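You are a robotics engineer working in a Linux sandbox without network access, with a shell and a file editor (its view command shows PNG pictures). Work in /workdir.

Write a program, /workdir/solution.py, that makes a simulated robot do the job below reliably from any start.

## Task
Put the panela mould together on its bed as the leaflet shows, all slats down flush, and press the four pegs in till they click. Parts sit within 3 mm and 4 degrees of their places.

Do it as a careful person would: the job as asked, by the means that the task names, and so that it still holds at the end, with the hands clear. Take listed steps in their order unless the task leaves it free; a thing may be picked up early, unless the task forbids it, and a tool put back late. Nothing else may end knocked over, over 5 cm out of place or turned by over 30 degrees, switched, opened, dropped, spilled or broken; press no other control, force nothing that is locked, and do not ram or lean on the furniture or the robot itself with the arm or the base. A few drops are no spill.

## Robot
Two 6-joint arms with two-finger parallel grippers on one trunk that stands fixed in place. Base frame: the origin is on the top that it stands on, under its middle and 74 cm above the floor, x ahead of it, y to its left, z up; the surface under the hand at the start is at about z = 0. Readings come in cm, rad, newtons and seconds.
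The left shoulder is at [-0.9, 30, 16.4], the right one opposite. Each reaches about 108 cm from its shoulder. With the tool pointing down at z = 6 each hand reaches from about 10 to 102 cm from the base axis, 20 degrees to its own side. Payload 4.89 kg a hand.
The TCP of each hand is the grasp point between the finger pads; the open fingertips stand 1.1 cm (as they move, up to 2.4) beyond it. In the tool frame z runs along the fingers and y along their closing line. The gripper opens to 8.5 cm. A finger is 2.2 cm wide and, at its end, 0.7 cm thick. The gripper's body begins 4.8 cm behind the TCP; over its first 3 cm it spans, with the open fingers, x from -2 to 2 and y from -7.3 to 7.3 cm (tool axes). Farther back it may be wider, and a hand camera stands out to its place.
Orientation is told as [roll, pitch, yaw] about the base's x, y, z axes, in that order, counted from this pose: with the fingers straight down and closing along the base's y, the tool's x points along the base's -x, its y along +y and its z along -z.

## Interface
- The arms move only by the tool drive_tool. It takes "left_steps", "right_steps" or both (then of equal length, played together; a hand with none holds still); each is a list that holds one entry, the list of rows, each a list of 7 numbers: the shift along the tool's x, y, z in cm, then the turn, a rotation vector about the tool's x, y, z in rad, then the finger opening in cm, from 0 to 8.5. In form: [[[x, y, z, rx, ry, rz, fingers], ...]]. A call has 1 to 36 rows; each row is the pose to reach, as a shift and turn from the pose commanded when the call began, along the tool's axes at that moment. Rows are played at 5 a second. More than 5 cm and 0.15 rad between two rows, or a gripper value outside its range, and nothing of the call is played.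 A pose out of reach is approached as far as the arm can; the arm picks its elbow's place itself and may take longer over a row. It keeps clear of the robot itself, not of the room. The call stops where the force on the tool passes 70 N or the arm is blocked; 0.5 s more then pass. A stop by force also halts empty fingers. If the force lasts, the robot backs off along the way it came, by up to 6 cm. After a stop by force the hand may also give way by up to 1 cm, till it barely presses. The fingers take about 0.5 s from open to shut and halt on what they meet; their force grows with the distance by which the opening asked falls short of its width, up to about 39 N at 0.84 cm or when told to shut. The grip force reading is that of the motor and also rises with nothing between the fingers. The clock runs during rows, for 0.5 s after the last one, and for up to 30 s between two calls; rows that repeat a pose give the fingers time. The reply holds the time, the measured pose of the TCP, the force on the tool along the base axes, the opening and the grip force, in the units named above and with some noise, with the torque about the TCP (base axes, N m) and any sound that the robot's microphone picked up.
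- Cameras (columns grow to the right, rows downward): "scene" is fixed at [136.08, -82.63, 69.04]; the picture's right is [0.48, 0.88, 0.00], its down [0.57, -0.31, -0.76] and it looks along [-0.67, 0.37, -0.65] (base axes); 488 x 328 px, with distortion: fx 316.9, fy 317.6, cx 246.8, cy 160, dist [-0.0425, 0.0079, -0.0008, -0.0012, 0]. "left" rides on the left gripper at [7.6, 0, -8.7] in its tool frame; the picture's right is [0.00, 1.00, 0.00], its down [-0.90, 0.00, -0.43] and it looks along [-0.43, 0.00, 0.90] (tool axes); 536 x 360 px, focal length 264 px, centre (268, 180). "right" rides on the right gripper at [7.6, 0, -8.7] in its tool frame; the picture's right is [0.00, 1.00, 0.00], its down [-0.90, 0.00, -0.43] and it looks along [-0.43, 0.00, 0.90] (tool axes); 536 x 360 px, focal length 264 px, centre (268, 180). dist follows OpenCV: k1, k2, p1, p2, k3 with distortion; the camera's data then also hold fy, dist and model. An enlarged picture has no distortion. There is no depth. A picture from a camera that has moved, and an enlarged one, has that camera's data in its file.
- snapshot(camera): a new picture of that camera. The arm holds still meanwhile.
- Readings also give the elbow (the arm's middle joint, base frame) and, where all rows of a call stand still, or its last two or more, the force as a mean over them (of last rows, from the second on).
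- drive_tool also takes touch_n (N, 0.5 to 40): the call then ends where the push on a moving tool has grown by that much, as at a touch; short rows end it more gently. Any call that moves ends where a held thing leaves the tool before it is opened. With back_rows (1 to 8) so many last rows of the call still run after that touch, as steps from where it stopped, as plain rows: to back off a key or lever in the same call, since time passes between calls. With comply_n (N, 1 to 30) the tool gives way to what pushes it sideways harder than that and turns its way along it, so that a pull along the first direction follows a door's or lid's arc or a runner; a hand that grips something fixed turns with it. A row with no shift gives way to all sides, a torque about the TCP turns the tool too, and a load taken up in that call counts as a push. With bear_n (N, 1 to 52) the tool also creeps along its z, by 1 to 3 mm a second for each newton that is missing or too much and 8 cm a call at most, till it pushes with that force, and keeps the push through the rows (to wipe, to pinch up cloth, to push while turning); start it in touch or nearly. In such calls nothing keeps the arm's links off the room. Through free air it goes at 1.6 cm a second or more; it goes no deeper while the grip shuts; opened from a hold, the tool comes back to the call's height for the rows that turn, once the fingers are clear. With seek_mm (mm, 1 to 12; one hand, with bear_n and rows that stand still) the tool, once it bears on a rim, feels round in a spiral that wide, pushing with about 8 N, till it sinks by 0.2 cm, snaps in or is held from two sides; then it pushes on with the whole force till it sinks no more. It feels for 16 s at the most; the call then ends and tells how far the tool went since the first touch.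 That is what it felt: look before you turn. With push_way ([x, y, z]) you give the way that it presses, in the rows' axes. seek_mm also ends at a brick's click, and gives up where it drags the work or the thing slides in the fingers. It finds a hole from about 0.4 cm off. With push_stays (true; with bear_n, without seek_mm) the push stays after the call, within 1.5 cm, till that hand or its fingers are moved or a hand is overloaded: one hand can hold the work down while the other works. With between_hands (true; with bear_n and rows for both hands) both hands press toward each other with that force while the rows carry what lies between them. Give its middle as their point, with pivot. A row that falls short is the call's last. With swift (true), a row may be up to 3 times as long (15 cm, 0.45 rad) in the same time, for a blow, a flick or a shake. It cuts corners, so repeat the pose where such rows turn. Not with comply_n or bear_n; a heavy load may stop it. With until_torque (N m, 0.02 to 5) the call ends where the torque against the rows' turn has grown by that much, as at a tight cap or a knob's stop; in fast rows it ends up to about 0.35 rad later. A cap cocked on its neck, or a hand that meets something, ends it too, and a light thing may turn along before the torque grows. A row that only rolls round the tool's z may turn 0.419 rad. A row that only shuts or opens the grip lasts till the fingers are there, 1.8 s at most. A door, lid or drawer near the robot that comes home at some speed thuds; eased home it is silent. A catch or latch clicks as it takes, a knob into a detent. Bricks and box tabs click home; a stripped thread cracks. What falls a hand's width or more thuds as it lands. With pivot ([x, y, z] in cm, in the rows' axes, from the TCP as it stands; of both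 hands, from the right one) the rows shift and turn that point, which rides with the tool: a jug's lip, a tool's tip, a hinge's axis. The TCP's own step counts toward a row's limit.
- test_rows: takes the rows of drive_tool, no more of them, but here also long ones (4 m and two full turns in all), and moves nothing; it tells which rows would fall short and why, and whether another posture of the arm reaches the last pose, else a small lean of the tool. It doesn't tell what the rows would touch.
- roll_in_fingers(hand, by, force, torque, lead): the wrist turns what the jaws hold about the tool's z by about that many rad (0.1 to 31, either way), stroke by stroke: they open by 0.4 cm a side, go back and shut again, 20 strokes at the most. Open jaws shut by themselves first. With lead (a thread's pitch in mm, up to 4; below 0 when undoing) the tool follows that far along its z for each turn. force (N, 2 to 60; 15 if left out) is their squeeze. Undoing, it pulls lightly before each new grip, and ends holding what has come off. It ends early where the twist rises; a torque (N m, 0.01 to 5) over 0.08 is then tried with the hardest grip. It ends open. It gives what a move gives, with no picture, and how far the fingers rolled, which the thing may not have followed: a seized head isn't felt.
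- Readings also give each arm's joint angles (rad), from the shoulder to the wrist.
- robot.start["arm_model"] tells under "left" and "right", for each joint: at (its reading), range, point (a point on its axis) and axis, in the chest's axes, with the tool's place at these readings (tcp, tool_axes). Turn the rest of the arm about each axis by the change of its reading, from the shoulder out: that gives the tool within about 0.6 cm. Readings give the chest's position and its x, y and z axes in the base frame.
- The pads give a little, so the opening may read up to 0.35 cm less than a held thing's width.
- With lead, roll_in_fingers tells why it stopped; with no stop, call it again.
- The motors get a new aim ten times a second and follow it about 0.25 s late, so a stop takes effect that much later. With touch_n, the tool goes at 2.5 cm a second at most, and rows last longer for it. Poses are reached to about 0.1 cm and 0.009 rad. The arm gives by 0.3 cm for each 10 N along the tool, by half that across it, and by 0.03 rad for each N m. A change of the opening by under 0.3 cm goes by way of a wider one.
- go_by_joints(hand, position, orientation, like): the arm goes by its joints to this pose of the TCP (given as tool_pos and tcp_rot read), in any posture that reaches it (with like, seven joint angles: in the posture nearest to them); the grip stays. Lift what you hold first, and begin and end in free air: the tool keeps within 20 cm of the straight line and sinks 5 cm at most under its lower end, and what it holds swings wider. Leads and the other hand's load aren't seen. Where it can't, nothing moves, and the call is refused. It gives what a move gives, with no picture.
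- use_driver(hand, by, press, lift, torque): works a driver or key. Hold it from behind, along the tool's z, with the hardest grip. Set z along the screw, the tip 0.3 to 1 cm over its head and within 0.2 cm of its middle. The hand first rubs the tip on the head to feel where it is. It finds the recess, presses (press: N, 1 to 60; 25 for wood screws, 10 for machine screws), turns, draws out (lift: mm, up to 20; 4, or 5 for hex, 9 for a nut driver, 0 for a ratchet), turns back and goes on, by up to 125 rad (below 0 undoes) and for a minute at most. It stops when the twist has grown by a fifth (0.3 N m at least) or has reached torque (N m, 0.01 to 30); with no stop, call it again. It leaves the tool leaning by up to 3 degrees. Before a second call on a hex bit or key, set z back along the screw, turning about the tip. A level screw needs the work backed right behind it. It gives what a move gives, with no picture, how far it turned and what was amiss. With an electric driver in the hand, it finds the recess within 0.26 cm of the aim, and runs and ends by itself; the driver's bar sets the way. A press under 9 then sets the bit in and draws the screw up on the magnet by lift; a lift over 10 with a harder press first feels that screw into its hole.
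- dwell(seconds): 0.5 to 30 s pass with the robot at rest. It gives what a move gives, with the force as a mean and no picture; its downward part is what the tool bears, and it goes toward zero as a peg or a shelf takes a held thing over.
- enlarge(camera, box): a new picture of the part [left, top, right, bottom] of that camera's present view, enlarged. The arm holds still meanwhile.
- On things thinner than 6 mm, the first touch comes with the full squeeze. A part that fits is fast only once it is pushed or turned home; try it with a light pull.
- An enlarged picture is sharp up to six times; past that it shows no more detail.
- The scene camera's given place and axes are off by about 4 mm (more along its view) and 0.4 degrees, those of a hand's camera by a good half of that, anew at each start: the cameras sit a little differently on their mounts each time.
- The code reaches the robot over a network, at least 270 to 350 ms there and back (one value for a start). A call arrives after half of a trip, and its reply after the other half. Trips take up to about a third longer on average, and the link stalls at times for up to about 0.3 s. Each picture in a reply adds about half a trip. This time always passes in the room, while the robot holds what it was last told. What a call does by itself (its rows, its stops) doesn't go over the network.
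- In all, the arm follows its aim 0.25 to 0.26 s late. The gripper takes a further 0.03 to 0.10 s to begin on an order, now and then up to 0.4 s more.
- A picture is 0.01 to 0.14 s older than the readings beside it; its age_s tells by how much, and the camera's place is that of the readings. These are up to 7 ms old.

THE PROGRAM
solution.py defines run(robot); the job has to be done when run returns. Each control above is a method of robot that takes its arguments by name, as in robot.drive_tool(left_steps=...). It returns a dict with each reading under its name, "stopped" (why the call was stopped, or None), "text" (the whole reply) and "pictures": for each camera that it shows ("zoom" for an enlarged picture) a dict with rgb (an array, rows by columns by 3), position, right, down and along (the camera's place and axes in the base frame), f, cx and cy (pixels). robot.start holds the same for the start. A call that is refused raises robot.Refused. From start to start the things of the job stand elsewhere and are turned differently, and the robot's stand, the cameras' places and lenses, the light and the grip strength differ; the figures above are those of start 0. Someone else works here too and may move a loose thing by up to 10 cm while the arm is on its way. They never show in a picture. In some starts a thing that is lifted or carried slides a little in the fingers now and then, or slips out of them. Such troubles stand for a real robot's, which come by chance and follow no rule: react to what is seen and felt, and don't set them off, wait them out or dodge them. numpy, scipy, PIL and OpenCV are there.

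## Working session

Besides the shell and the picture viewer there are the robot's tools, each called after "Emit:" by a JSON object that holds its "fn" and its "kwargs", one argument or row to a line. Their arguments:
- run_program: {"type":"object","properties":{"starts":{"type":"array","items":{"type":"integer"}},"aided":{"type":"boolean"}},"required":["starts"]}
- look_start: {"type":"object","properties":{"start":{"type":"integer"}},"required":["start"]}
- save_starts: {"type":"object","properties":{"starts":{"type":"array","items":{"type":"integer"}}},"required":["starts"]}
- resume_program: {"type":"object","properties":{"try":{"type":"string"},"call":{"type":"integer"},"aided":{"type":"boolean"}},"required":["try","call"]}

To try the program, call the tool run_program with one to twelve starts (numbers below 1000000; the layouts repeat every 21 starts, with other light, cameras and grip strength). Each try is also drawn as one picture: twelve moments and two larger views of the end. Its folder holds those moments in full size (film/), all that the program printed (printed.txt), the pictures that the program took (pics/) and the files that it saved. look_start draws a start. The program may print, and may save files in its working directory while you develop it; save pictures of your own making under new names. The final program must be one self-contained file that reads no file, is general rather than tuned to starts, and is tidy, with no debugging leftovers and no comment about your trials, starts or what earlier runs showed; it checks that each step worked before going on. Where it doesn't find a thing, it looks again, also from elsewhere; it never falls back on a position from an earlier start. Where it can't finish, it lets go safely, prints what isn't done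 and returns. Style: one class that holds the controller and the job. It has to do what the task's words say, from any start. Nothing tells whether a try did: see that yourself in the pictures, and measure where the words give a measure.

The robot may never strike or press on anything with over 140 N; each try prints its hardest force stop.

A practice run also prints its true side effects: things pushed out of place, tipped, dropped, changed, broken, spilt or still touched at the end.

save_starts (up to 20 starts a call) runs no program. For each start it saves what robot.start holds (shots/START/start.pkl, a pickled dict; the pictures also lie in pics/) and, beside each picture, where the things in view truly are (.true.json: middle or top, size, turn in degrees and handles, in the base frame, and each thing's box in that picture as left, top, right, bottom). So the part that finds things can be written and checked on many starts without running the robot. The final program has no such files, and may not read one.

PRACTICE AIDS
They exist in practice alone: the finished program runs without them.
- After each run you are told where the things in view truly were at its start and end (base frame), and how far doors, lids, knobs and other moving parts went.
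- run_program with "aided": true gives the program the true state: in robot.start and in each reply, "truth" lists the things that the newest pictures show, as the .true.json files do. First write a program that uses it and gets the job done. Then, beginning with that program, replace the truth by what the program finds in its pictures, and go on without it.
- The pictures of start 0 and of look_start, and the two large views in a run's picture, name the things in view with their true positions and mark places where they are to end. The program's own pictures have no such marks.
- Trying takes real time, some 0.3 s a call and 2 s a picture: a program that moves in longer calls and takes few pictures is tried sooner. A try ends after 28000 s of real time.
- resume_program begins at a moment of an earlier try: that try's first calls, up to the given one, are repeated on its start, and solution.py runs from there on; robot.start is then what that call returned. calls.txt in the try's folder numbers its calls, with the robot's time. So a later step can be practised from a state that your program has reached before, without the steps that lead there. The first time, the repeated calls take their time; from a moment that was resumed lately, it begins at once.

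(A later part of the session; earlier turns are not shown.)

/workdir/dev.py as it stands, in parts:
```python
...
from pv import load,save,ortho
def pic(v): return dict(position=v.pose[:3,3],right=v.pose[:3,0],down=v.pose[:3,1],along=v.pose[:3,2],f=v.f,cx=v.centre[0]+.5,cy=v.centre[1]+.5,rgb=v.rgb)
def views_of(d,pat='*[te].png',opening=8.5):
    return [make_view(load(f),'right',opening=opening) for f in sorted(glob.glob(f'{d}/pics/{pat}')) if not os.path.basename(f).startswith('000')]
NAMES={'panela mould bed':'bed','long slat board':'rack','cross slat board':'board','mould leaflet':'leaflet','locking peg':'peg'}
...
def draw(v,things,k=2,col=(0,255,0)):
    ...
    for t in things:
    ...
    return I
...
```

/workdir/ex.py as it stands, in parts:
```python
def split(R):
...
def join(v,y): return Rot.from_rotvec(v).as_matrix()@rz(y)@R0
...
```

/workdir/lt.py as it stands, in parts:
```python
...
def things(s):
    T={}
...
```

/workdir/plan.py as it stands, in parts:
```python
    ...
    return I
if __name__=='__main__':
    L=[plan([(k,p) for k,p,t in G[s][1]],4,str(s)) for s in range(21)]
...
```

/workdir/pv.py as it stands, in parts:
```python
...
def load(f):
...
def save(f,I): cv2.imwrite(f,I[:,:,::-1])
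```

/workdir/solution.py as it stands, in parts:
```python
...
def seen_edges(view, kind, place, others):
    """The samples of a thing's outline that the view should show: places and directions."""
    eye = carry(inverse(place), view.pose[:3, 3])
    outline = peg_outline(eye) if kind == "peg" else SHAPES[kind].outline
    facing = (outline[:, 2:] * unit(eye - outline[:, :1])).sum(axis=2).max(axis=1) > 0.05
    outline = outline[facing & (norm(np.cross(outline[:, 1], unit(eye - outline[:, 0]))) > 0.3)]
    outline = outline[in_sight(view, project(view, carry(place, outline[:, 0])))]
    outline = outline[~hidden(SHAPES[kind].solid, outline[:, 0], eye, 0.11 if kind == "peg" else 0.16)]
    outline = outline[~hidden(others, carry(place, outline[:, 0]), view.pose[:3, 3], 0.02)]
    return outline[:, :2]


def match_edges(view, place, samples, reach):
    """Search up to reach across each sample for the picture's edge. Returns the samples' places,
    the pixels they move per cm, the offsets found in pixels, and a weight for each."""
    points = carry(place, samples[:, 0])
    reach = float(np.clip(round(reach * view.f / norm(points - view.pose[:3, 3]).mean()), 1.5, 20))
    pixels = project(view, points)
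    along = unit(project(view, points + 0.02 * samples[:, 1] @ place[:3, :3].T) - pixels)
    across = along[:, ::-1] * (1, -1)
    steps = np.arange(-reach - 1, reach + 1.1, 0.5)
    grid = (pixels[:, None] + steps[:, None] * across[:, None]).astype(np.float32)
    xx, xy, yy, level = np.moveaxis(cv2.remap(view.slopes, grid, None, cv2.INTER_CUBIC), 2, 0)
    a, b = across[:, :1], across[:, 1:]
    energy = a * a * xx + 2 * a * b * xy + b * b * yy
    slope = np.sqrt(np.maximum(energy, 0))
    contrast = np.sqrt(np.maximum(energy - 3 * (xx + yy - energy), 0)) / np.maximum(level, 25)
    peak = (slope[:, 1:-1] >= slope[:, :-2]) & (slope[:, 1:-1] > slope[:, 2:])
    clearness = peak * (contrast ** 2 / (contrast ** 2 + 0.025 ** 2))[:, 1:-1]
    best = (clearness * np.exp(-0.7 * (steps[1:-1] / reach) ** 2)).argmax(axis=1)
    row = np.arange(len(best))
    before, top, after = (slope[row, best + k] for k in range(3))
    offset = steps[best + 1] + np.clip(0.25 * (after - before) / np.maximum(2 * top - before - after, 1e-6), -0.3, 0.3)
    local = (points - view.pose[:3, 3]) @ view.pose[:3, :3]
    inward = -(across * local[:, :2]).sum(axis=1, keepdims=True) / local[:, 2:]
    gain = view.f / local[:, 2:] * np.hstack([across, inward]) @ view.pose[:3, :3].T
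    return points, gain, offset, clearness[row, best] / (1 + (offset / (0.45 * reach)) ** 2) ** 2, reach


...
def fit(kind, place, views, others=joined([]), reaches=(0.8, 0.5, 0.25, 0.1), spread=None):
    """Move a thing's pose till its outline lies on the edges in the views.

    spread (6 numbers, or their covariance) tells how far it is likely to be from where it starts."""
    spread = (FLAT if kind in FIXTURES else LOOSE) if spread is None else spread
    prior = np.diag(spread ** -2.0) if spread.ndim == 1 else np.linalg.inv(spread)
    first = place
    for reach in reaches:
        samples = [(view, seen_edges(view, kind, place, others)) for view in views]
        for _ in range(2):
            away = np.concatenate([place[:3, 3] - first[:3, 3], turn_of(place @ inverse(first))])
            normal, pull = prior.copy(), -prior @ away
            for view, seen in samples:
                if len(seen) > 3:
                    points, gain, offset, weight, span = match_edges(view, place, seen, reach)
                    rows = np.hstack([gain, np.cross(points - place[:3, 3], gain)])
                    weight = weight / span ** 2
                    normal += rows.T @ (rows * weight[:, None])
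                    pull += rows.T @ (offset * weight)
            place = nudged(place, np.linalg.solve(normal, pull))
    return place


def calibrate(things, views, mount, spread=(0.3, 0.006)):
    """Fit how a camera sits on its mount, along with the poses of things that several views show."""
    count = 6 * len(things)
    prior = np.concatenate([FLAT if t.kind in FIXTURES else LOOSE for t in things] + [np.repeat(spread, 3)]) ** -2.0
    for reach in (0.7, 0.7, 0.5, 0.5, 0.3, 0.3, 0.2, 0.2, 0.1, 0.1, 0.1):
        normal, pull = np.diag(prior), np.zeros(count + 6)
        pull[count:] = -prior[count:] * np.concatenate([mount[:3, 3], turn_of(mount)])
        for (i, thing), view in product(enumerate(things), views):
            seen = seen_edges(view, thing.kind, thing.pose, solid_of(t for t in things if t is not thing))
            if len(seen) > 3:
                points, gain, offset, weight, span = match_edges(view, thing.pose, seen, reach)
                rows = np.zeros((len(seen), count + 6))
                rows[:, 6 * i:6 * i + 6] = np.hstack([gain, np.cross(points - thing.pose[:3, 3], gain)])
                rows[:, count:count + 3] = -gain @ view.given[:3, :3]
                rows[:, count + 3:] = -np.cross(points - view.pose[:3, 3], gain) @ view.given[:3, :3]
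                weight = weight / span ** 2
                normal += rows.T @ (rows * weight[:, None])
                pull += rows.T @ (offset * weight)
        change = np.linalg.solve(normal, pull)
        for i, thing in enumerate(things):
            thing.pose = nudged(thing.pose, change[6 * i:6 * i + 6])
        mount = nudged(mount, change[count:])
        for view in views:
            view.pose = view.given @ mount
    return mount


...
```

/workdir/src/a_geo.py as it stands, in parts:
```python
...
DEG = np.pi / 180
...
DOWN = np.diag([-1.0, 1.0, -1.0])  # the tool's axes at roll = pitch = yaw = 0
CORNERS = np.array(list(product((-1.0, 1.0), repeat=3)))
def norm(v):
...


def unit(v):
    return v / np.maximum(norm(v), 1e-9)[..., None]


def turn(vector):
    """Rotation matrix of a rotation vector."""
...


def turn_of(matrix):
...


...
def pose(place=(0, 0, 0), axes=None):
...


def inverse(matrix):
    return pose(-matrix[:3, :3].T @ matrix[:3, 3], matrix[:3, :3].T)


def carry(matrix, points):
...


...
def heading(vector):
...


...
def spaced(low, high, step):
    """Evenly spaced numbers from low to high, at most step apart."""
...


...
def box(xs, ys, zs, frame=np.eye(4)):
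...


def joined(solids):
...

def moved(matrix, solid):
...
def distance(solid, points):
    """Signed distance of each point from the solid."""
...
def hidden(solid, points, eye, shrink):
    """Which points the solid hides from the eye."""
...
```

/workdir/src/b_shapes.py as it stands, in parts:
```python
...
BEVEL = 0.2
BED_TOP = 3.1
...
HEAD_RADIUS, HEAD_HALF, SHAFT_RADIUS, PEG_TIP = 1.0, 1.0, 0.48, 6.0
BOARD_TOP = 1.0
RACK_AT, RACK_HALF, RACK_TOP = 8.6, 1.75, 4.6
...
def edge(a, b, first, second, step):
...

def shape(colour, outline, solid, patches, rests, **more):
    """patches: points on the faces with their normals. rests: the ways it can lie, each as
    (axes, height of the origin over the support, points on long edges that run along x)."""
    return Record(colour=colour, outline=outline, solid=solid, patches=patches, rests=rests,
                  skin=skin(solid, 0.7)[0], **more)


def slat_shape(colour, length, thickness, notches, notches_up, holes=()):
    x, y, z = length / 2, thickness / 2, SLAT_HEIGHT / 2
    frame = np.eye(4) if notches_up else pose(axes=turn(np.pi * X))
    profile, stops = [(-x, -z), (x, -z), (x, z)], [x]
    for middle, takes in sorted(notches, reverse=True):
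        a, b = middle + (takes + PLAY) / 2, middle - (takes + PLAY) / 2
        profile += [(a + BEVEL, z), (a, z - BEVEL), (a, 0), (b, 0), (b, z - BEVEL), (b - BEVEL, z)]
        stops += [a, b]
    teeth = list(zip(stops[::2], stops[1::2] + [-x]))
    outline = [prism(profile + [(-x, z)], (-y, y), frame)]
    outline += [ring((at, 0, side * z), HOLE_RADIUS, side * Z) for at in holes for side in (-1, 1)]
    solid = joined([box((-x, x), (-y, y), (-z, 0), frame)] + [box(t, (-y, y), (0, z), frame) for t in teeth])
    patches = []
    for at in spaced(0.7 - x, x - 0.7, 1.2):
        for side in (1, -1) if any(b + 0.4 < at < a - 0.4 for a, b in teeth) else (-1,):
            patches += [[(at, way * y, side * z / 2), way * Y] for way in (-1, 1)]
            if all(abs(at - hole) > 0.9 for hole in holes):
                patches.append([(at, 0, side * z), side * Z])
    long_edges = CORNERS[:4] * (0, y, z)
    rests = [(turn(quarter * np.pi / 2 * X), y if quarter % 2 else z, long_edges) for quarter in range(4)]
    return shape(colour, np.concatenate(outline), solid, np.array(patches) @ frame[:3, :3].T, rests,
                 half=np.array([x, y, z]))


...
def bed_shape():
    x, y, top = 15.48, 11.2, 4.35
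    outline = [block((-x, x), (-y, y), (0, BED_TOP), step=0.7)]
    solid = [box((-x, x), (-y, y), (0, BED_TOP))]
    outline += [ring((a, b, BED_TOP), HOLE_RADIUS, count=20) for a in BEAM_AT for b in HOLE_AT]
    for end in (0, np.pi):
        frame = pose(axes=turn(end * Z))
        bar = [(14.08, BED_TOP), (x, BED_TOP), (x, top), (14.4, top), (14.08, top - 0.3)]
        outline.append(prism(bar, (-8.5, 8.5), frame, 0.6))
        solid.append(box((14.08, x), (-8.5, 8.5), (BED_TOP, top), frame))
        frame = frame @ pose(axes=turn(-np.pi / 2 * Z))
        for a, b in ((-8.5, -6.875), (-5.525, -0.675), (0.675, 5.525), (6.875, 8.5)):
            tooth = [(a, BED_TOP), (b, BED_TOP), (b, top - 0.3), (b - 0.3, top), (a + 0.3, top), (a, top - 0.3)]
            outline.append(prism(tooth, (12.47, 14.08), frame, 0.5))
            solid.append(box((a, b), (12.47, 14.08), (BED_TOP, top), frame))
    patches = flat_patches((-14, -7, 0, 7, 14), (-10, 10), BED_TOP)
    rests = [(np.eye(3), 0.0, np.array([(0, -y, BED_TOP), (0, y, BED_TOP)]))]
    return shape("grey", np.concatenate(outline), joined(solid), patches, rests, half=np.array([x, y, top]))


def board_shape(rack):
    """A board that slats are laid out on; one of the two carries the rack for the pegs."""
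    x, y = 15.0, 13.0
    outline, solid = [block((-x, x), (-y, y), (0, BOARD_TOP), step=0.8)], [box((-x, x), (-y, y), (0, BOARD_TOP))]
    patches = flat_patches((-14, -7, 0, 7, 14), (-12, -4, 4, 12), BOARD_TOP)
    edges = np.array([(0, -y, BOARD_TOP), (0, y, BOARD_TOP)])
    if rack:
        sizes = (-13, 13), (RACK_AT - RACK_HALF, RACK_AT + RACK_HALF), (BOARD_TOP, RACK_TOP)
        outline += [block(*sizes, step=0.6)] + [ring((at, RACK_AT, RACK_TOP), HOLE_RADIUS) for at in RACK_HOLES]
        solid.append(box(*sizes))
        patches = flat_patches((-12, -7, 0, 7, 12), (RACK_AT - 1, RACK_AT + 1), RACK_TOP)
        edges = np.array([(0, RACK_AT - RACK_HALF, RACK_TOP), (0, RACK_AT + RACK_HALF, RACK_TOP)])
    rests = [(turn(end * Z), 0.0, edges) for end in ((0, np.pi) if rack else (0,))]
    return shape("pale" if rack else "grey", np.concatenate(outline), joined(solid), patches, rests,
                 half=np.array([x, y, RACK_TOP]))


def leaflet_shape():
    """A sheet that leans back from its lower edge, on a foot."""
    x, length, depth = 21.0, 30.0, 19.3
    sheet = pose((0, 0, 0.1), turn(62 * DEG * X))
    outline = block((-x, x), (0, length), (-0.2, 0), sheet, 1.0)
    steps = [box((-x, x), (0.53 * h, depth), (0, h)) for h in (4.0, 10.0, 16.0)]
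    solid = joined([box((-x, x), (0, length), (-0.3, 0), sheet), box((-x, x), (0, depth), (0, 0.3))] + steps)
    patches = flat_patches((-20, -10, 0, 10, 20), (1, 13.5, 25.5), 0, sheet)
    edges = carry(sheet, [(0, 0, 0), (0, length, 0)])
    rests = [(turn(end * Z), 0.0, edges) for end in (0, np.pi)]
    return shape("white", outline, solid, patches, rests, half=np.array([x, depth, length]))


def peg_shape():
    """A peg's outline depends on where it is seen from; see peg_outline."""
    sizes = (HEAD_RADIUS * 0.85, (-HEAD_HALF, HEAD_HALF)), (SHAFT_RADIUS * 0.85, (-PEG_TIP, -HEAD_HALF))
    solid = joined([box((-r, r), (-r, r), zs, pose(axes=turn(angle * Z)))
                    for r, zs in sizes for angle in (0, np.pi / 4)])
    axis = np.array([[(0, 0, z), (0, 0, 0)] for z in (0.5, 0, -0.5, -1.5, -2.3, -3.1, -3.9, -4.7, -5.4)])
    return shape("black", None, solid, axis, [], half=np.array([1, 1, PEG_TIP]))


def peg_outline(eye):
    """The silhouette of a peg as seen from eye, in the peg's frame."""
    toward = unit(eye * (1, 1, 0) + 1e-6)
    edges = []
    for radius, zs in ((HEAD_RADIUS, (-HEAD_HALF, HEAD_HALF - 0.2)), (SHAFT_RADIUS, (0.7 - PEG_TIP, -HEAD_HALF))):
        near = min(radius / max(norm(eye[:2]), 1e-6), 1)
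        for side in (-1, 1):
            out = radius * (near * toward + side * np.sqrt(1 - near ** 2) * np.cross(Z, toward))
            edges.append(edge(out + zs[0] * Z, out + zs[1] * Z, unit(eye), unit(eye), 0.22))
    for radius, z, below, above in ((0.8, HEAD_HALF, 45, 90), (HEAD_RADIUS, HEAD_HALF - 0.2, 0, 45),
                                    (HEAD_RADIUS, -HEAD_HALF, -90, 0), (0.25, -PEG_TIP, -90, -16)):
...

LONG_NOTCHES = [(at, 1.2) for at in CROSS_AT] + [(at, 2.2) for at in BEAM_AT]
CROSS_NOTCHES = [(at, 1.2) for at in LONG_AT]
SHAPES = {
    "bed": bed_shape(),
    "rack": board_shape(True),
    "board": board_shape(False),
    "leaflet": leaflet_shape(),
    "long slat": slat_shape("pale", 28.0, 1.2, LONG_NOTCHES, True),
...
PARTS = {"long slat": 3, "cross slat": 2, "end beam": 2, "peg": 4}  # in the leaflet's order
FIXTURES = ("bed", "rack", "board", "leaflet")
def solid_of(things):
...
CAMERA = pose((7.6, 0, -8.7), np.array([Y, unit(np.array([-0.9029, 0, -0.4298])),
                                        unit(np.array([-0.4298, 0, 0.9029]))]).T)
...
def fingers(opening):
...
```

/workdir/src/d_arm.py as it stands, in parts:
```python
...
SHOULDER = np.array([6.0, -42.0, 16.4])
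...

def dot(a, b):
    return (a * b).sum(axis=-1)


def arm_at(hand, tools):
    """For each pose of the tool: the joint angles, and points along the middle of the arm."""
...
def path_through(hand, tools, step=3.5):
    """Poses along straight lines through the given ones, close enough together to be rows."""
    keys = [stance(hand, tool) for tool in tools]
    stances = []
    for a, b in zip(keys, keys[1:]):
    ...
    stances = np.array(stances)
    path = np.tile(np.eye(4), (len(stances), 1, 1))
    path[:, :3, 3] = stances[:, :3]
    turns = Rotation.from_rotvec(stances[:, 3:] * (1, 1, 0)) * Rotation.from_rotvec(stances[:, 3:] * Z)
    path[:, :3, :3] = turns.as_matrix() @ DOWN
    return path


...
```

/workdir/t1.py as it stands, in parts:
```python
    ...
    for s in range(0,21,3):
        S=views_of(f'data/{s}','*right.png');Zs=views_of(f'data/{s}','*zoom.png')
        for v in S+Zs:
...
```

```bash
cd /workdir && python - <<'EOF'
s=open('src/b_shapes.py').read()
a=s.index('def peg_shape():'); b=s.index('LONG_NOTCHES =')
s=s[:a]+'''def peg_shape():
    """A turned part, of whose edges only those on its silhouette show."""
    profile = np.array([(0, 0, -PEG_TIP), (0.25, 0, -PEG_TIP), (SHAFT_RADIUS, 0, 0.8 - PEG_TIP),
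                        (SHAFT_RADIUS, 0, -HEAD_HALF), (HEAD_RADIUS, 0, -HEAD_HALF),
                        (HEAD_RADIUS, 0, HEAD_HALF - BEVEL), (HEAD_RADIUS - BEVEL, 0, HEAD_HALF), (0, 0, HEAD_HALF)])
    normals = unit(np.cross(Y, np.diff(profile, axis=0)))
    half_facet = turn(7.5 * DEG * Z)
    facet = [edge(profile[i], profile[i + 1], half_facet @ normals[i], half_facet.T @ normals[i], 0.2)
             for i in (1, 2, 4)]
    facet += [np.array([[profile[i], Y, normals[i - 1], normals[i]]]) for i in (1, 4, 5, 6)]
    outline = np.concatenate([np.concatenate(facet) @ turn(angle * Z) for angle in np.arange(0, 360, 15) * DEG])
    sizes = (HEAD_RADIUS * 0.85, (-HEAD_HALF, HEAD_HALF)), (SHAFT_RADIUS * 0.85, (-PEG_TIP, -HEAD_HALF))
    solid = joined([box((-r, r), (-r, r), zs, pose(axes=turn(angle * Z)))
                    for r, zs in sizes for angle in (0, np.pi / 4)])
    axis = np.array([[(0, 0, z), (0, 0, 0)] for z in (0.6, 0, -0.6, -1.5, -2.3, -3.1, -3.9, -4.7, -5.4)])
    return shape("black", outline, solid, axis, [], np.array([HEAD_RADIUS, HEAD_RADIUS, PEG_TIP]))


'''+s[b:]
s=s.replace('''def shape(colour, outline, solid, patches, rests, **more):
    """patches: points on the faces with their normals. rests: the ways it can lie, each as
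    (axes, height of the origin over the support, points on long edges that run along x)."""
    return Record(colour=colour, outline=outline, solid=solid, patches=patches, rests=rests,
                  skin=skin(solid, 0.7)[0], **more)
''','''def shape(colour, outline, solid, patches, corners, half):
    """patches: points on the faces, with their normals. corners: where its long edges end.
    The samples are shuffled, so that the first few are spread over the whole thing."""
    shuffle = np.random.default_rng(0).permutation
    return Record(colour=colour, outline=shuffle(outline), solid=solid, patches=shuffle(patches),
                  corners=np.array(corners), half=half, skin=skin(solid, 0.7))
''')
s=s.replace('''    long_edges = CORNERS[:4] * (0, y, z)
    rests = [(turn(quarter * np.pi / 2 * X), y if quarter % 2 else z, long_edges) for quarter in range(4)]
    return shape(colour, np.concatenate(outline), solid, np.array(patches) @ frame[:3, :3].T, rests,
                 half=np.array([x, y, z]))
''','''    half = np.array([x, y, z])
    return shape(colour, np.concatenate(outline), solid, np.array(patches) @ frame[:3, :3].T, CORNERS * half, half)
''')
s=s.replace('''    rests = [(np.eye(3), 0.0, np.array([(0, -y, BED_TOP), (0, y, BED_TOP)]))]
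    return shape("grey", np.concatenate(outline), joined(solid), patches, rests, half=np.array([x, y, top]))
''','''    corners = list(product((-x, x), (-y, y), [BED_TOP]))
    return shape("grey", np.concatenate(outline), joined(solid), patches, corners, np.array([x, y, top]))
''')
s=s.replace('''    edges = np.array([(0, -y, BOARD_TOP), (0, y, BOARD_TOP)])
''','''    corners = list(product((-x, x), (-y, y), [BOARD_TOP]))
''').replace('''        edges = np.array([(0, RACK_AT - RACK_HALF, RACK_TOP), (0, RACK_AT + RACK_HALF, RACK_TOP)])
    rests = [(turn(end * Z), 0.0, edges) for end in ((0, np.pi) if rack else (0,))]
    return shape("pale" if rack else "grey", np.concatenate(outline), joined(solid), patches, rests,
                 half=np.array([x, y, RACK_TOP]))
''','''        corners = list(product(sizes[0], sizes[1], [RACK_TOP]))
    return shape("pale" if rack else "grey", np.concatenate(outline), joined(solid), patches, corners,
                 np.array([x, y, RACK_TOP]))
''').replace('''    edges = carry(sheet, [(0, 0, 0), (0, length, 0)])
    rests = [(turn(end * Z), 0.0, edges) for end in (0, np.pi)]
    return shape("white", outline, solid, patches, rests, half=np.array([x, depth, length]))
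''','''    corners = carry(sheet, list(product((-x, x), (0, length), [0])))
    return shape("white", outline, solid, patches, corners, np.array([x, depth, length]))
''')
open('src/b_shapes.py','w').write(s)
EOF
cat > src/c_see.py <<'EOF'


# ---------------------------------------------------------------- pictures

GAMMA = 2.2
# Tints (brightness, red over green, green over blue, all as logarithms) counted from the bench's.
TINTS = {
    "pale": [(0.05, -0.02, -0.02), (-0.3, 0.04, 0.06), (-0.75, 0.11, 0.19)],
    "red": [(-0.24, 0.16, -0.22), (-0.48, 0.26, -0.14), (-0.9, 0.34, -0.04), (-1.45, 0.5, 0.09)],
    "grey": [(-0.12, -0.08, -0.19), (-0.4, 0.0, -0.15), (-0.65, 0.0, -0.17), (-0.45, -0.06, -0.26)],
    "white": [(0.16, -0.2, -0.3)],
    "black": [(-0.7, -0.16, -0.31), (-1.15, -0.07, -0.24), (-1.4, 0.03, -0.08), (-1.5, 0.09, 0.08)],
}
TINT_SPREAD = np.array([0.3, 0.05, 0.06], np.float32)
BEARINGS = 8  # directions that edges are sorted into


class_free_marker = None


def new_camera():
    """mount corrects the pose that a camera gives; tints is a sample of what it has seen."""
    return Record(mount=np.eye(4), tints=np.empty((0, 3), np.float32))


def make_view(picture, camera, opening=None):
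    """Prepare a picture for measuring. With opening, the camera's own fingers are masked."""
    rgb, f = picture["rgb"], picture["f"]
    centre = np.array([picture["cx"], picture["cy"]]) - 0.5
    if np.any(picture.get("dist", 0)):
        lens = np.array([[f, 0, centre[0]], [0, picture.get("fy", f), centre[1]], [0, 0, 1]])
        plain = np.array([[f, 0, centre[0]], [0, f, centre[1]], [0, 0, 1]])
        rgb = cv2.undistort(rgb, lens, np.array(picture["dist"], float), None, plain)
    axes = Rotation.from_matrix(np.array([picture["right"], picture["down"], picture["along"]]).T).as_matrix()
    given = pose(picture["position"], axes)
    view = Record(camera=camera, given=given, pose=given @ camera.mount, f=f, centre=centre, rgb=rgb,
                  size=np.array(rgb.shape[1::-1]), clear=np.ones(rgb.shape[:2], np.uint8),
                  blocked=joined([]), colours=None, edges=None)
    light = cv2.GaussianBlur((rgb.astype(np.float32) / 128) ** GAMMA * 128, (0, 0), 0.7)
    dx, dy = (cv2.Scharr(light, cv2.CV_32F, *order) / 32 for order in ((1, 0), (0, 1)))
    level = GAMMA * (cv2.blur(light.mean(axis=2), (7, 7)) + 3.5)
    view.slopes = np.dstack([(dx * dx).mean(axis=2), (dx * dy).mean(axis=2), (dy * dy).mean(axis=2), level])
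    if opening is not None:
        for frame, half in zip(*moved(given @ inverse(CAMERA), fingers(opening))):
            corners = project(view, carry(frame, CORNERS * (half + 0.12)))
            cv2.fillConvexPoly(view.clear, cv2.convexHull(np.clip(corners, -9e3, 9e3).astype(np.int32)), 0)
    if len(camera.tints) < 30000:
        camera.tints = np.concatenate([camera.tints, tints_of(rgb)[::8, ::8].reshape(-1, 3)])
    return view


def tints_of(rgb):
    red, green, blue = cv2.split(np.log(cv2.GaussianBlur(rgb.astype(np.float32), (0, 0), 0.8) + 4))
    return np.dstack([(red + green + blue) / 3, red - green, green - blue])


def colour_map(view, colour):
    """How likely each pixel is to be of that colour. The bench is the yellowest thing about."""
    if view.colours is None:
        yellow = view.camera.tints @ (1, 0, 3)
        bench = np.median(view.camera.tints[yellow > np.percentile(yellow, 84)], axis=0)
        tints = (tints_of(view.rgb) - bench) / TINT_SPREAD
        likeness = {name: np.exp(-np.min([cv2.transform((tints - np.float32(tint) / TINT_SPREAD) ** 2, np.ones((1, 3)))
                                          for tint in some], axis=0) / 3) for name, some in TINTS.items()}
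        total = sum(likeness.values()) + 0.01
        view.colours = {name: like / total for name, like in likeness.items()}
    return view.colours[colour]


def edge_clearness(slopes, a, b, faint):
    """From 0 to 1, how plain an edge there is across the direction (a, b); and its slope."""
    xx, xy, yy, level = np.moveaxis(slopes, -1, 0)
    energy = np.maximum(a * a * xx + 2 * a * b * xy + b * b * yy, 0)
    contrast = np.maximum(energy - 3 * (xx + yy - energy), 0) / np.maximum(level, 7) ** 2
    return contrast / (contrast + faint ** 2), np.sqrt(energy)


def edge_maps(view):
    """For each direction, how near each pixel is to an edge that runs that way."""
    if view.edges is None:
        angles = np.arange(BEARINGS, dtype=np.float32) * np.float32(np.pi / BEARINGS)
        maps = [edge_clearness(view.slopes, -np.sin(angle), np.cos(angle), 0.05)[0] for angle in angles]
        view.edges = np.array([cv2.GaussianBlur(cv2.dilate(one, np.ones((3, 3))), (0, 0), 1.0) for one in maps])
    return view.edges


def project(view, points):
    local = (points - view.pose[:3, 3]) @ view.pose[:3, :3]
    return view.f * local[..., :2] / np.maximum(local[..., 2:], 1e-3) + view.centre


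def rays(view, pixels):
    local = np.concatenate([(pixels - view.centre) / view.f, np.ones_like(pixels[..., :1])], axis=-1)
    return local @ view.pose[:3, :3].T


def at_height(view, pixels, heights):
    """Where the pixels' rays are at these heights."""
    ways, eye = rays(view, pixels), view.pose[:3, 3]
    return eye + ways * ((heights - eye[2]) / np.minimum(ways[..., 2], -1e-3))[..., None]


def in_sight(view, pixels):
    """Which pixels the view shows, and their rows and columns."""
    inside = ((pixels > 3) & (pixels < view.size - 4)).all(axis=-1)
    columns, rows = np.moveaxis(np.rint(pixels * inside[..., None]).astype(int), -1, 0)
    return inside & (view.clear[rows, columns] > 0), rows, columns


def facing(kind, outline, eyes):
    """Which samples of an outline are turned toward each of the eyes (in the thing's frame)."""
    first, second = (eyes @ outline[:, i].T - dot(outline[:, 0], outline[:, i]) for i in (2, 3))
    if kind == "peg":
        return (first > 0) != (second > 0)
    return np.maximum(first, second) > 0.05 * norm(eyes)[:, None]


def in_view(view, points, others):
    """Which points the view shows, past the robot's hands and the other things."""
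    seen = in_sight(view, project(view, points))[0]
    seen[seen] = ~hidden(joined([others, view.blocked]), points[seen], view.pose[:3, 3], 0.02)
    return seen


def seen_edges(view, kind, place, others):
    """The samples of a thing's outline that the view should show: places and directions."""
    eye, outline = carry(inverse(place), view.pose[:3, 3]), SHAPES[kind].outline
    outline = outline[facing(kind, outline, eye[None])[0]]
    outline = outline[norm(np.cross(outline[:, 1], unit(eye - outline[:, 0]))) > 0.3]
    outline = outline[in_view(view, carry(place, outline[:, 0]), others)]
    return outline[~hidden(SHAPES[kind].solid, outline[:, 0], eye, 0.11 if kind == "peg" else 0.16), :2]


def match_edges(view, place, samples, reach):
    """Search up to reach across each sample for the picture's edge. Returns the samples' places,
    the pixels they move per cm, the offsets found in pixels, a weight for each and the reach in pixels."""
    points = carry(place, samples[:, 0])
    reach = float(np.clip(round(reach * view.f / norm(points - view.pose[:3, 3]).mean()), 1.5, 20))
    pixels = project(view, points)
    along = unit(project(view, points + 0.02 * samples[:, 1] @ place[:3, :3].T) - pixels)
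    across = along[:, ::-1] * (1, -1)
    steps = np.arange(-reach - 1, reach + 1.1, 0.5)
    grid = (pixels[:, None] + steps[:, None] * across[:, None]).astype(np.float32)
    slopes = cv2.remap(view.slopes, grid, None, cv2.INTER_CUBIC)
    clearness, slope = edge_clearness(slopes, across[:, :1], across[:, 1:], 0.025)
    clearness = clearness[:, 1:-1] * (slope[:, 1:-1] >= slope[:, :-2]) * (slope[:, 1:-1] > slope[:, 2:])
    best = (clearness * np.exp(-0.7 * (steps[1:-1] / reach) ** 2)).argmax(axis=1)
    row = np.arange(len(best))
    before, top, after = (slope[row, best + k] for k in range(3))
    offset = steps[best + 1] + np.clip(0.25 * (after - before) / np.maximum(2 * top - before - after, 1e-6), -0.3, 0.3)
    local = (points - view.pose[:3, 3]) @ view.pose[:3, :3]
    inward = -dot(across, local[:, :2])[:, None] / local[:, 2:]
    gain = view.f / local[:, 2:] * np.hstack([across, inward]) @ view.pose[:3, :3].T
    return points, gain, offset, clearness[row, best] / (1 + (offset / (0.45 * reach)) ** 2) ** 2, reach


# ---------------------------------------------------------------- fitting shapes to pictures

FLAT = np.array([3, 3, 1e-3, 1e-4, 1e-4, 0.3])  # how far a fit may move what stands on the bench
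LOOSE = np.array([1.5, 1.5, 1.5, 0.25, 0.25, 0.25])


def nudged(place, change):
    return pose(place[:3, 3] + change[:3], turn(change[3:]) @ place[:3, :3])


def change_between(first, second):
    return np.concatenate([second[:3, 3] - first[:3, 3], turn_of(second @ inverse(first))])


def fit(kind, place, views, others, reaches=(0.8, 0.5, 0.25, 0.1), spread=None):
    """Move a thing's pose till its outline lies on the edges in the views.

    spread (6 numbers, or their covariance) tells how far it is likely to be from where it starts."""
    spread = (FLAT if kind in FIXTURES else LOOSE) if spread is None else spread
    prior = np.diag(spread ** -2.0) if spread.ndim == 1 else np.linalg.inv(spread)
    first = place
    for reach in reaches:
        samples = [(view, seen_edges(view, kind, place, others)) for view in views]
        for _ in range(2):
            normal, pull = prior.copy(), -prior @ change_between(first, place)
            for view, seen in samples:
                if len(seen) > 3:
                    points, gain, offset, weight, span = match_edges(view, place, seen, reach)
                    rows = np.hstack([gain, np.cross(points - place[:3, 3], gain)])
                    normal += rows.T @ (rows * weight[:, None]) / span ** 2
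                    pull += rows.T @ (offset * weight) / span ** 2
            place = nudged(place, np.linalg.solve(normal, pull))
    return place


def agreement(kind, place, views, others):
    """How well the views bear out a thing at this pose, from 0 to 1, and how much of it they show."""
    form, weights, colours = SHAPES[kind], [np.zeros(1)], [np.zeros(1)]
    points, normals = carry(place, form.patches[:, 0]), form.patches[:, 1] @ place[:3, :3].T
    for view in views:
        seen = seen_edges(view, kind, place, others)
        if len(seen) > 3:
            weights.append(match_edges(view, place, seen, 0.3)[3])
            turned = (dot(normals, unit(view.pose[:3, 3] - points)) > 0.25) | (norm(normals) == 0)
            _, rows, columns = in_sight(view, project(view, points[turned & in_view(view, points, others)]))
            colours.append(colour_map(view, form.colour)[rows, columns])
    weights, colours = np.concatenate(weights), np.concatenate(colours)
    return weights.mean() * np.sqrt((colours.sum() + 1) / (len(colours) + 1)), len(weights)


def calibrate(camera, things, views):
    """Fit how a camera sits on its mount, along with the poses of things that several views show."""
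    count = 6 * len(things)
    prior = np.concatenate([FLAT if t.kind in FIXTURES else LOOSE for t in things] + [[0.3] * 3, [0.006] * 3]) ** -2.0
    for reach in (0.7, 0.7, 0.5, 0.5, 0.3, 0.3, 0.2, 0.2, 0.1, 0.1, 0.1):
        normal, pull = np.diag(prior), np.zeros(count + 6)
        pull[count:] = -prior[count:] * change_between(np.eye(4), camera.mount)
        for (i, thing), view in product(enumerate(things), views):
            seen = seen_edges(view, thing.kind, thing.pose, solid_of(t for t in things if t is not thing))
            if len(seen) > 3:
                points, gain, offset, weight, span = match_edges(view, thing.pose, seen, reach)
                rows = np.zeros((len(seen), count + 6))
                rows[:, 6 * i:6 * i + 6] = np.hstack([gain, np.cross(points - thing.pose[:3, 3], gain)])
                if view.camera is camera:
                    rows[:, count:count + 3] = -gain @ view.given[:3, :3]
                    rows[:, count + 3:] = -np.cross(points - view.pose[:3, 3], gain) @ view.given[:3, :3]
                normal += rows.T @ (rows * weight[:, None]) / span ** 2
                pull += rows.T @ (offset * weight) / span ** 2
        change = np.linalg.solve(normal, pull)
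        for i, thing in enumerate(things):
            thing.pose = nudged(thing.pose, change[6 * i:6 * i + 6])
        camera.mount = nudged(camera.mount, change[count:])
        for view in views:
            view.pose = view.given @ view.camera.mount


# ---------------------------------------------------------------- finding things

PLAIN = 0.4  # the least agreement with which a thing counts as seen


def straight_edges(view):
    """The ends of the picture's straight edges, each edge once from either end."""
    grey = np.sqrt(view.rgb.mean(axis=2) * 255).astype(np.uint8)
    found = cv2.createLineSegmentDetector().detect(grey)[0]
    ends = np.zeros((0, 2, 2)) if found is None else found.reshape(-1, 2, 2).astype(float)
    ends = ends[(norm(ends[:, 0] - ends[:, 1]) > 15) & in_sight(view, ends.mean(axis=1))[0]]
    return np.concatenate([ends, ends[:, ::-1]])


def guess_by_edges(kind, view, anyhow):
    """Poses that put a corner of the thing at the end of a straight edge. With anyhow, a slat
    may also lean or lie on top of others."""
    form, ends = SHAPES[kind], straight_edges(view)
    if kind in FIXTURES:
        rests = [(np.eye(3), 0.0)]
    else:
        supports = (0, 1, 2.2, 3.2, 4.4, 5.5, 6.7) if anyhow else (0, BOARD_TOP)
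        rolls = [turn(angle * DEG * X) for angle in range(0, 360, 45 if anyhow else 90)]
        slopes = [turn(angle * DEG * Y) for angle in ((0, 9, 18) if anyhow else (0,))]
        turns = [slope @ roll for slope, roll in product(slopes, rolls)]
        rests = [(axes, support - (form.corners @ axes[2]).min()) for axes, support in product(turns, supports)]
    for (axes, height), corner in product(rests, form.corners):
        near, far = axes @ corner, axes @ (corner * (-1, 1, 1))
        if height + max(near[2], far[2]) > 12 and kind in PARTS:
            continue
        start = at_height(view, ends[:, 0], height + near[2])
        share = norm(at_height(view, ends[:, 1], height + near[2]) - start) / norm(far - near)
        onward = at_height(view, ends[:, 1], height + near[2] + np.minimum(share, 1) * (far - near)[2]) - start
        yaws = np.arctan2(onward[:, 1], onward[:, 0]) - heading(far - near)
        yield stacked(start, Rotation.from_rotvec(yaws[:, None] * Z).as_matrix())[share < 1.2] @ pose(-near, axes)


def guess_by_blobs(view):
    """Poses that put a peg's head on a black spot."""
    black = cv2.GaussianBlur(colour_map(view, "black") * view.clear, (0, 0), 4)
    pixels = np.argwhere((black >= cv2.dilate(black, np.ones((9, 9)))) & (black > 0.4))[:, ::-1].astype(float)
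    for height in spaced(1, 10, 0.5):
        slants = [slant for slant in np.arange(0, 121, 12) * DEG if -0.4 < height - PEG_TIP * np.cos(slant) < 7.5]
        turns = np.array([turn(bearing * Z) @ turn(slant * Y) for slant in slants
                          for bearing in spaced(0, 2 * np.pi, 0.18 / max(np.sin(slant), 0.01))[1:]])
        heads = at_height(view, pixels, height)
        yield stacked(np.repeat(heads, len(turns), axis=0), np.tile(turns, (len(heads), 1, 1)))


def rough_agreement(kind, poses, views, patches, edges):
    """Like agreement, for many poses at once, from only so many samples of colour and of outline."""
    form = SHAPES[kind]
    patches, outline = form.patches[:patches], form.outline[:edges]
    sums, counts = np.zeros((2, 2, len(poses)))
    for view in views:
        near = np.flatnonzero((np.abs(project(view, poses[:, :3, 3]) - view.centre) < 0.75 * view.size).all(axis=1))
        axes, places = poses[near, :3, :3], poses[near, :3, 3]
        eyes = np.einsum("ni,nij->nj", view.pose[:3, 3] - places, axes)
        for row, samples in enumerate((patches, outline)):
            turned = facing(kind, outline, eyes) if row else unit(eyes) @ patches[:, 1].T >= 0.25 * norm(patches[:, 1])
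            i, j = np.nonzero(turned)
            points = places[i] + np.einsum("nij,nj->ni", axes[i], samples[j, 0])
            pixels = project(view, points)
            seen, rows, columns = in_sight(view, pixels)
            if row:
                along = project(view, points + 0.1 * np.einsum("nij,nj->ni", axes[i], samples[j, 1])) - pixels
                bearings = np.rint(np.arctan2(along[:, 1], along[:, 0]) * BEARINGS / np.pi).astype(int) % BEARINGS
                values = edge_maps(view)[bearings, rows, columns]
            else:
                values = colour_map(view, form.colour)[rows, columns]
            sums[row] += np.bincount(near[i], values * seen, len(poses))
            counts[row] += np.bincount(near[i], seen, len(poses))
    colour, outlined = sums / (counts + np.array([[0.3 * len(patches)], [0.3 * len(outline) / thinning(kind) + 1]]))
    return np.sqrt(colour) * (outlined if edges else 1)


def thinning(kind):
    """Of how many samples of its outline about one shows at a time."""
    return 8 if kind == "peg" else 1


def overlaps(kind, place, solid, by):
    return distance(solid, carry(place, SHAPES[kind].skin[0])).min() < -by


def likely_poses(kind, views, known, anyhow):
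    """Guesses at a thing's pose where nothing else is known to be, the best first."""
    poses = np.concatenate([some for view in views for some in
                            (guess_by_blobs(view) if kind == "peg" else guess_by_edges(kind, view, anyhow))])
    poses = poses[(norm(poses[:, :2, 3] - SHOULDER[:2]) < 115) & (poses[:, 0, 3] > 0)]
    for patches, edges, keep in ((9, 0, 60000), (20, 30, 6000), (60, 200, 1500)):
        batches = np.array_split(poses, len(poses) // 5000 + 1)
        scores = np.concatenate([rough_agreement(kind, batch, views, patches, edges * thinning(kind))
                                 for batch in batches])
        poses = poses[np.argsort(-scores)[:keep]]
    return poses


def find(kind, count, views, known, anyhow=False):
    """Up to count things of a kind that the views show, besides the known ones."""
    poses, found = likely_poses(kind, views, known, anyhow), []
    for _ in range(count + 5):
        others = solid_of(known + found)
        if kind in PARTS:
            poses = poses[distance(others, poses[:, :3, 3]) > -0.1]
        if len(found) == count or not len(poses):
            break
        near = norm(poses[:, :3, 3] - poses[0, :3, 3]) < 2.0
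        rivals, fits = poses[near], []
        while len(rivals) and len(fits) < 4:
            place = fit(kind, rivals[0], views, others)
            fits.append((agreement(kind, place, views, others)[0], place))
            rivals = rivals[(rivals[:, :3, 2] @ rivals[0, :3, 2] < 0.95) | (norm((rivals - rivals[0])[:, :3, 3]) > 0.8)]
        score, place = max(fits, key=lambda one: one[0])
        LOG.append((kind, score, place))
        if score > PLAIN and not overlaps(kind, place, others, 0.35):
            found.append(Record(kind=kind, pose=place))
        poses = poses[~near]
    return found
LOG = []
EOF
sed -i '/^class_free_marker = None$/,+2d' src/c_see.py
python - <<'EOF'
s=open('/workdir/src/a_geo.py').read()
s=s.replace('''def unit(v):''','''def dot(a, b):
    return (a * b).sum(axis=-1)


def unit(v):''').replace('''def inverse(matrix):''','''def stacked(places, axes):
    """Many poses at once."""
    matrices = np.tile(np.eye(4), (len(places), 1, 1))
    matrices[:, :3, 3], matrices[:, :3, :3] = places, axes
    return matrices


def inverse(matrix):''')
open('/workdir/src/a_geo.py','w').write(s)
s=open('/workdir/src/d_arm.py').read()
s=s.replace('''def dot(a, b):
    return (a * b).sum(axis=-1)


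''','').replace('''    path = np.tile(np.eye(4), (len(stances), 1, 1))
    path[:, :3, 3] = stances[:, :3]
''','').replace('''    path[:, :3, :3] = turns.as_matrix() @ DOWN
    return path
''','''    return stacked(stances[:, :3], turns.as_matrix() @ DOWN)
''')
open('/workdir/src/d_arm.py','w').write(s)
s=open('/workdir/dev.py').read()
s=s.replace('''def views_of(d,pat='*[te].png',opening=8.5):
    return [make_view(load(f),'right',opening=opening)''','''def views_of(d,pat='*[te].png',opening=8.5,cam=None):
    cam=cam or new_camera()
    return [make_view(load(f),cam,opening=opening)''')
open('/workdir/dev.py','w').write(s)
EOF
cat > t4.py <<'EOF'
from dev import *
import pickle
G=pickle.load(open('gt.pkl','rb'))
def err(kind,p,s):
    E=[]
    for k,q,t in G[s][1]:
        if k==kind:
            e=norm(p[:3,3]-q[:3,3]); a=np.arccos(np.clip(p[:3,2]@q[:3,2],-1,1))/DEG
            if kind!='peg': a=max(a,np.arccos(np.clip(abs(p[:3,0]@q[:3,0]),-1,1))/DEG)
            E.append((e,a))
    return min(E)
for s in map(int,sys.argv[1:]):
    V=views_of(f'data/{s}','*right.png'); known=[]; out=[]
    for kind in FIXTURES+tuple(PARTS):
        t0=time.time(); LOG.clear(); F=find(kind,PARTS.get(kind,1),V,known); known+=F
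        r=[]
        for k,sc,p in LOG:
            e,a=err(k,p,s); acc=any(f.pose is p for f in F); ok=e<(.9 if k!='leaflet' else 2) and a<(8 if k=='peg' else 5)
            r.append('%s%.2f%s'%('' if acc else '-',sc,'' if ok else '!(%.1f,%.0f)'%(e,a) if acc or e<2 else 'x'))
        out.append('%s[%.0fs] %s%s'%(kind[:4],time.time()-t0,' '.join(r),'' if len(F)==PARTS.get(kind,1) else ' MISSING'))
    print(s,' | '.join(out),flush=True)
EOF
export OMP_NUM_THREADS=1 OPENBLAS_NUM_THREADS=1; python t4.py 0 & python t4.py 9; wait
```

```text
9 bed[10s] -0.29 -0.13x -0.13x -0.13x -0.10x -0.10x MISSING | rack[7s] -0.26 -0.22x -0.17x -0.16x -0.16x -0.13x MISSING | boar[5s] -0.28x -0.22x -0.21x -0.24x -0.19x -0.29 MISSING | leaf[3s] 0.61 | long[12s] 0.41 0.57 0.45 | cros[11s] 0.63 0.61 | end [9s] 0.74 0.64 | peg[19s] 0.59 0.56 -0.31x -0.30x -0.22x 0.66 -0.25x -0.22x -0.25!(1.0,12) MISSING
0 bed[7s] 0.48 | rack[4s] 0.53 | boar[5s] 0.47!(64.4,8) | leaf[4s] 0.57 | long[13s] 0.63 0.58 -0.52!(1.7,180) 0.60 | cros[9s] 0.72 0.59 | end [9s] 0.75 0.60 | peg[25s] 0.68 0.60!(4.7,169) -0.51x 0.54 -0.30x 0.45!(5.1,154)
```

```bash
cd /workdir && cat > t5.py <<'EOF'
from dev import *
import pickle
G=pickle.load(open('gt.pkl','rb'))
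def colimg(v):
    C=dict(pale=(230,200,80),red=(255,0,0),grey=(60,160,60),white=(255,255,255),black=(0,80,255))
    return sum(colour_map(v,k)[...,None]*np.array(c) for k,c in C.items()).astype(np.uint8)
if __name__=='__main__':
    V=views_of('data/9','*right.png');W=views_of('data/0','*right.png')
    th=[Record(kind=k,pose=p) for k,p,t in G[9][1]]
    for v in V: v.pose=v.given@G[9][0]
    save('v/m.png',grid([draw(V[3],th,1),colimg(V[3]),cv2.cvtColor((edge_maps(V[3]).max(0)*255).astype(np.uint8),8),W[5].rgb,colimg(W[5]),cv2.cvtColor((edge_maps(W[5]).max(0)*255).astype(np.uint8),8)],3))
EOF
python t5.py
```

```text
(no output)
```

View /workdir/v/m.png

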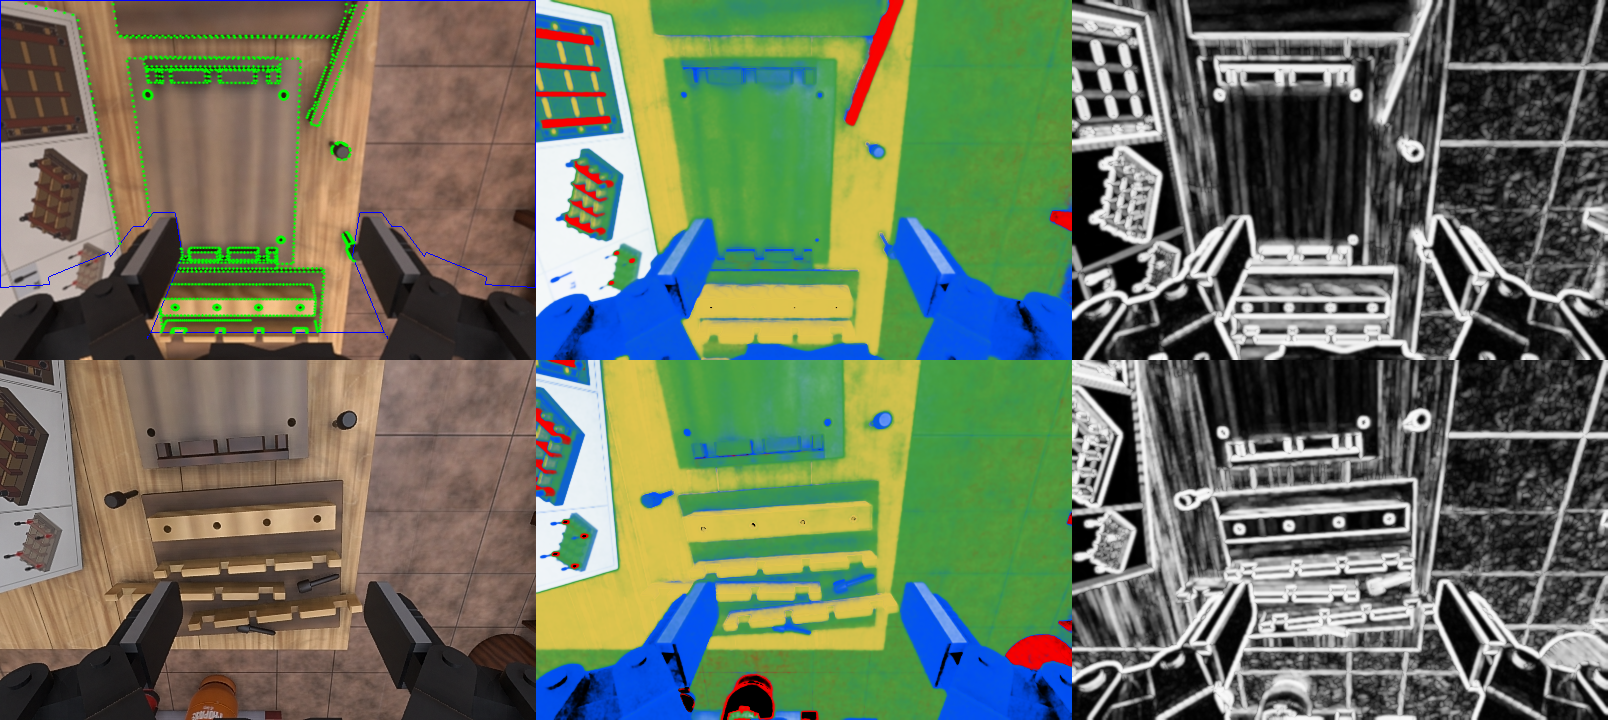

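```bash
cd /workdir && python - <<'EOF'
s=open('src/c_see.py').read()
s=s.replace('''    dx, dy = (cv2.Scharr(light, cv2.CV_32F, *order) / 32 for order in ((1, 0), (0, 1)))
    level = GAMMA * (cv2.blur(light.mean(axis=2), (7, 7)) + 3.5)
    view.slopes = np.dstack([(dx * dx).mean(axis=2), (dx * dy).mean(axis=2), (dy * dy).mean(axis=2), level])
''','''    level = GAMMA * (cv2.blur(light, (9, 9)) + 3.5)
    dx, dy = (cv2.transform(cv2.Scharr(light, cv2.CV_32F, *order) / 32 / level, CHANNELS) for order in ((1, 0), (0, 1)))
    view.slopes = np.dstack([dot(dx, dx), dot(dx, dy), dot(dy, dy)])
''').replace('''GAMMA = 2.2
''','''GAMMA = 2.2
CHANNELS = np.array([(1 / 3, 1 / 3, 1 / 3), (1, -1, 0), (0, 1, -1)])  # edges of brightness and of hue
''').replace('''    xx, xy, yy, level = np.moveaxis(slopes, -1, 0)''','''    xx, xy, yy = np.moveaxis(slopes, -1, 0)''').replace(''' / np.maximum(level, 7) ** 2''','')
open('src/c_see.py','w').write(s)
EOF
cat > t6.py <<'EOF'
from dev import *
import dev,pickle
G=pickle.load(open('gt.pkl','rb'))
for ch,bl in ((0,9),(1,9),(2,9),(1,21),(2,21)):
    CHANNELS[1:]=ch*np.array([(1,-1,0),(0,1,-1)])
    src=open('src/c_see.py').read(); a=src.index('def make_view'); exec(src[a:src.index('def tints_of')].replace('(9, 9)','(%d, %d)'%(bl,bl)),dev.__dict__)
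    E=[];B=[];A={}
    for s in range(0,21,3):
        cam=new_camera();S=views_of(f'data/{s}','*right.png',cam=cam);Zs=views_of(f'data/{s}','*zoom.png',cam=cam)
        th=[Record(kind=k,pose=p,true=t) for k,p,t in G[s][1]]
        bed=[t for t in th if t.kind=='bed']; calibrate(cam,bed,Zs+S)
        B.append(bed[0].pose[:2,3]-bed[0].true[:2,3])
        for t in th:
            o=solid_of(o for o in th if o is not t); p=fit(t.kind,t.pose,S,o,(.3,.1,.1)); A.setdefault(t.kind,[]).append(agreement(t.kind,p,S,o)[0])
            if t.kind in PARTS and abs(t.true[2,2])>.9999: E.append([list(PARTS).index(t.kind),*(p[:3,3]-t.true[:3,3]),np.arccos(p[2,2])/DEG])
    E=np.array(E);print(ch,bl,np.mean(B,0),np.std(B,0),*['%s %.2f/%.2f'%(k[:4],min(a),np.mean(a)) for k,a in A.items()])
    print('   ',*[np.sqrt((E[E[:,0]==k,1:]**2).mean(0)).round(2) for k in range(4)])
EOF
export OMP_NUM_THREADS=1 OPENBLAS_NUM_THREADS=1; time python t6.py
```

```text
0 9 [0.023 0.015] [0.039 0.063] bed 0.43/0.47 long 0.49/0.54 cros 0.57/0.68 end  0.59/0.68 peg 0.35/0.51 boar 0.47/0.53 leaf 0.41/0.50 rack 0.55/0.59
    [0.06 0.07 0.04 0.82] [0.07 0.05 0.03 1.3 ] [0.05 0.05 0.03 1.35] [0.06 0.07 0.1  1.15]
1 9 [0.023 0.014] [0.039 0.063] bed 0.46/0.50 long 0.50/0.59 cros 0.63/0.72 end  0.68/0.75 peg 0.35/0.51 boar 0.48/0.54 leaf 0.45/0.52 rack 0.58/0.61
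    [0.06 0.07 0.05 0.91] [0.07 0.05 0.03 1.24] [0.05 0.05 0.02 1.44] [0.06 0.07 0.11 1.1 ]
2 9 [0.022 0.014] [0.038 0.064] bed 0.48/0.52 long 0.49/0.62 cros 0.63/0.74 end  0.72/0.79 peg 0.35/0.51 boar 0.50/0.54 leaf 0.39/0.51 rack 0.59/0.62
    [0.06 0.07 0.06 0.96] [0.06 0.04 0.04 0.74] [0.05 0.05 0.02 1.52] [0.06 0.07 0.1  1.1 ]
1 21 [0.023 0.016] [0.038 0.063] bed 0.46/0.50 long 0.49/0.58 cros 0.62/0.70 end  0.67/0.73 peg 0.32/0.55 boar 0.48/0.54 leaf 0.45/0.51 rack 0.59/0.63
    [0.06 0.07 0.04 0.53] [0.06 0.05 0.03 0.52] [0.06 0.05 0.03 0.77] [0.05 0.07 0.08 0.61]
2 21 [0.022 0.016] [0.038 0.064] bed 0.48/0.52 long 0.48/0.61 cros 0.63/0.73 end  0.70/0.77 peg 0.33/0.55 boar 0.50/0.54 leaf 0.42/0.52 rack 0.61/0.64
    [0.06 0.07 0.05 0.51] [0.06 0.05 0.03 0.52] [0.06 0.05 0.03 0.84] [0.05 0.07 0.08 0.63]
real	2m22.612s
user	2m21.671s
sys	0m0.504s
```

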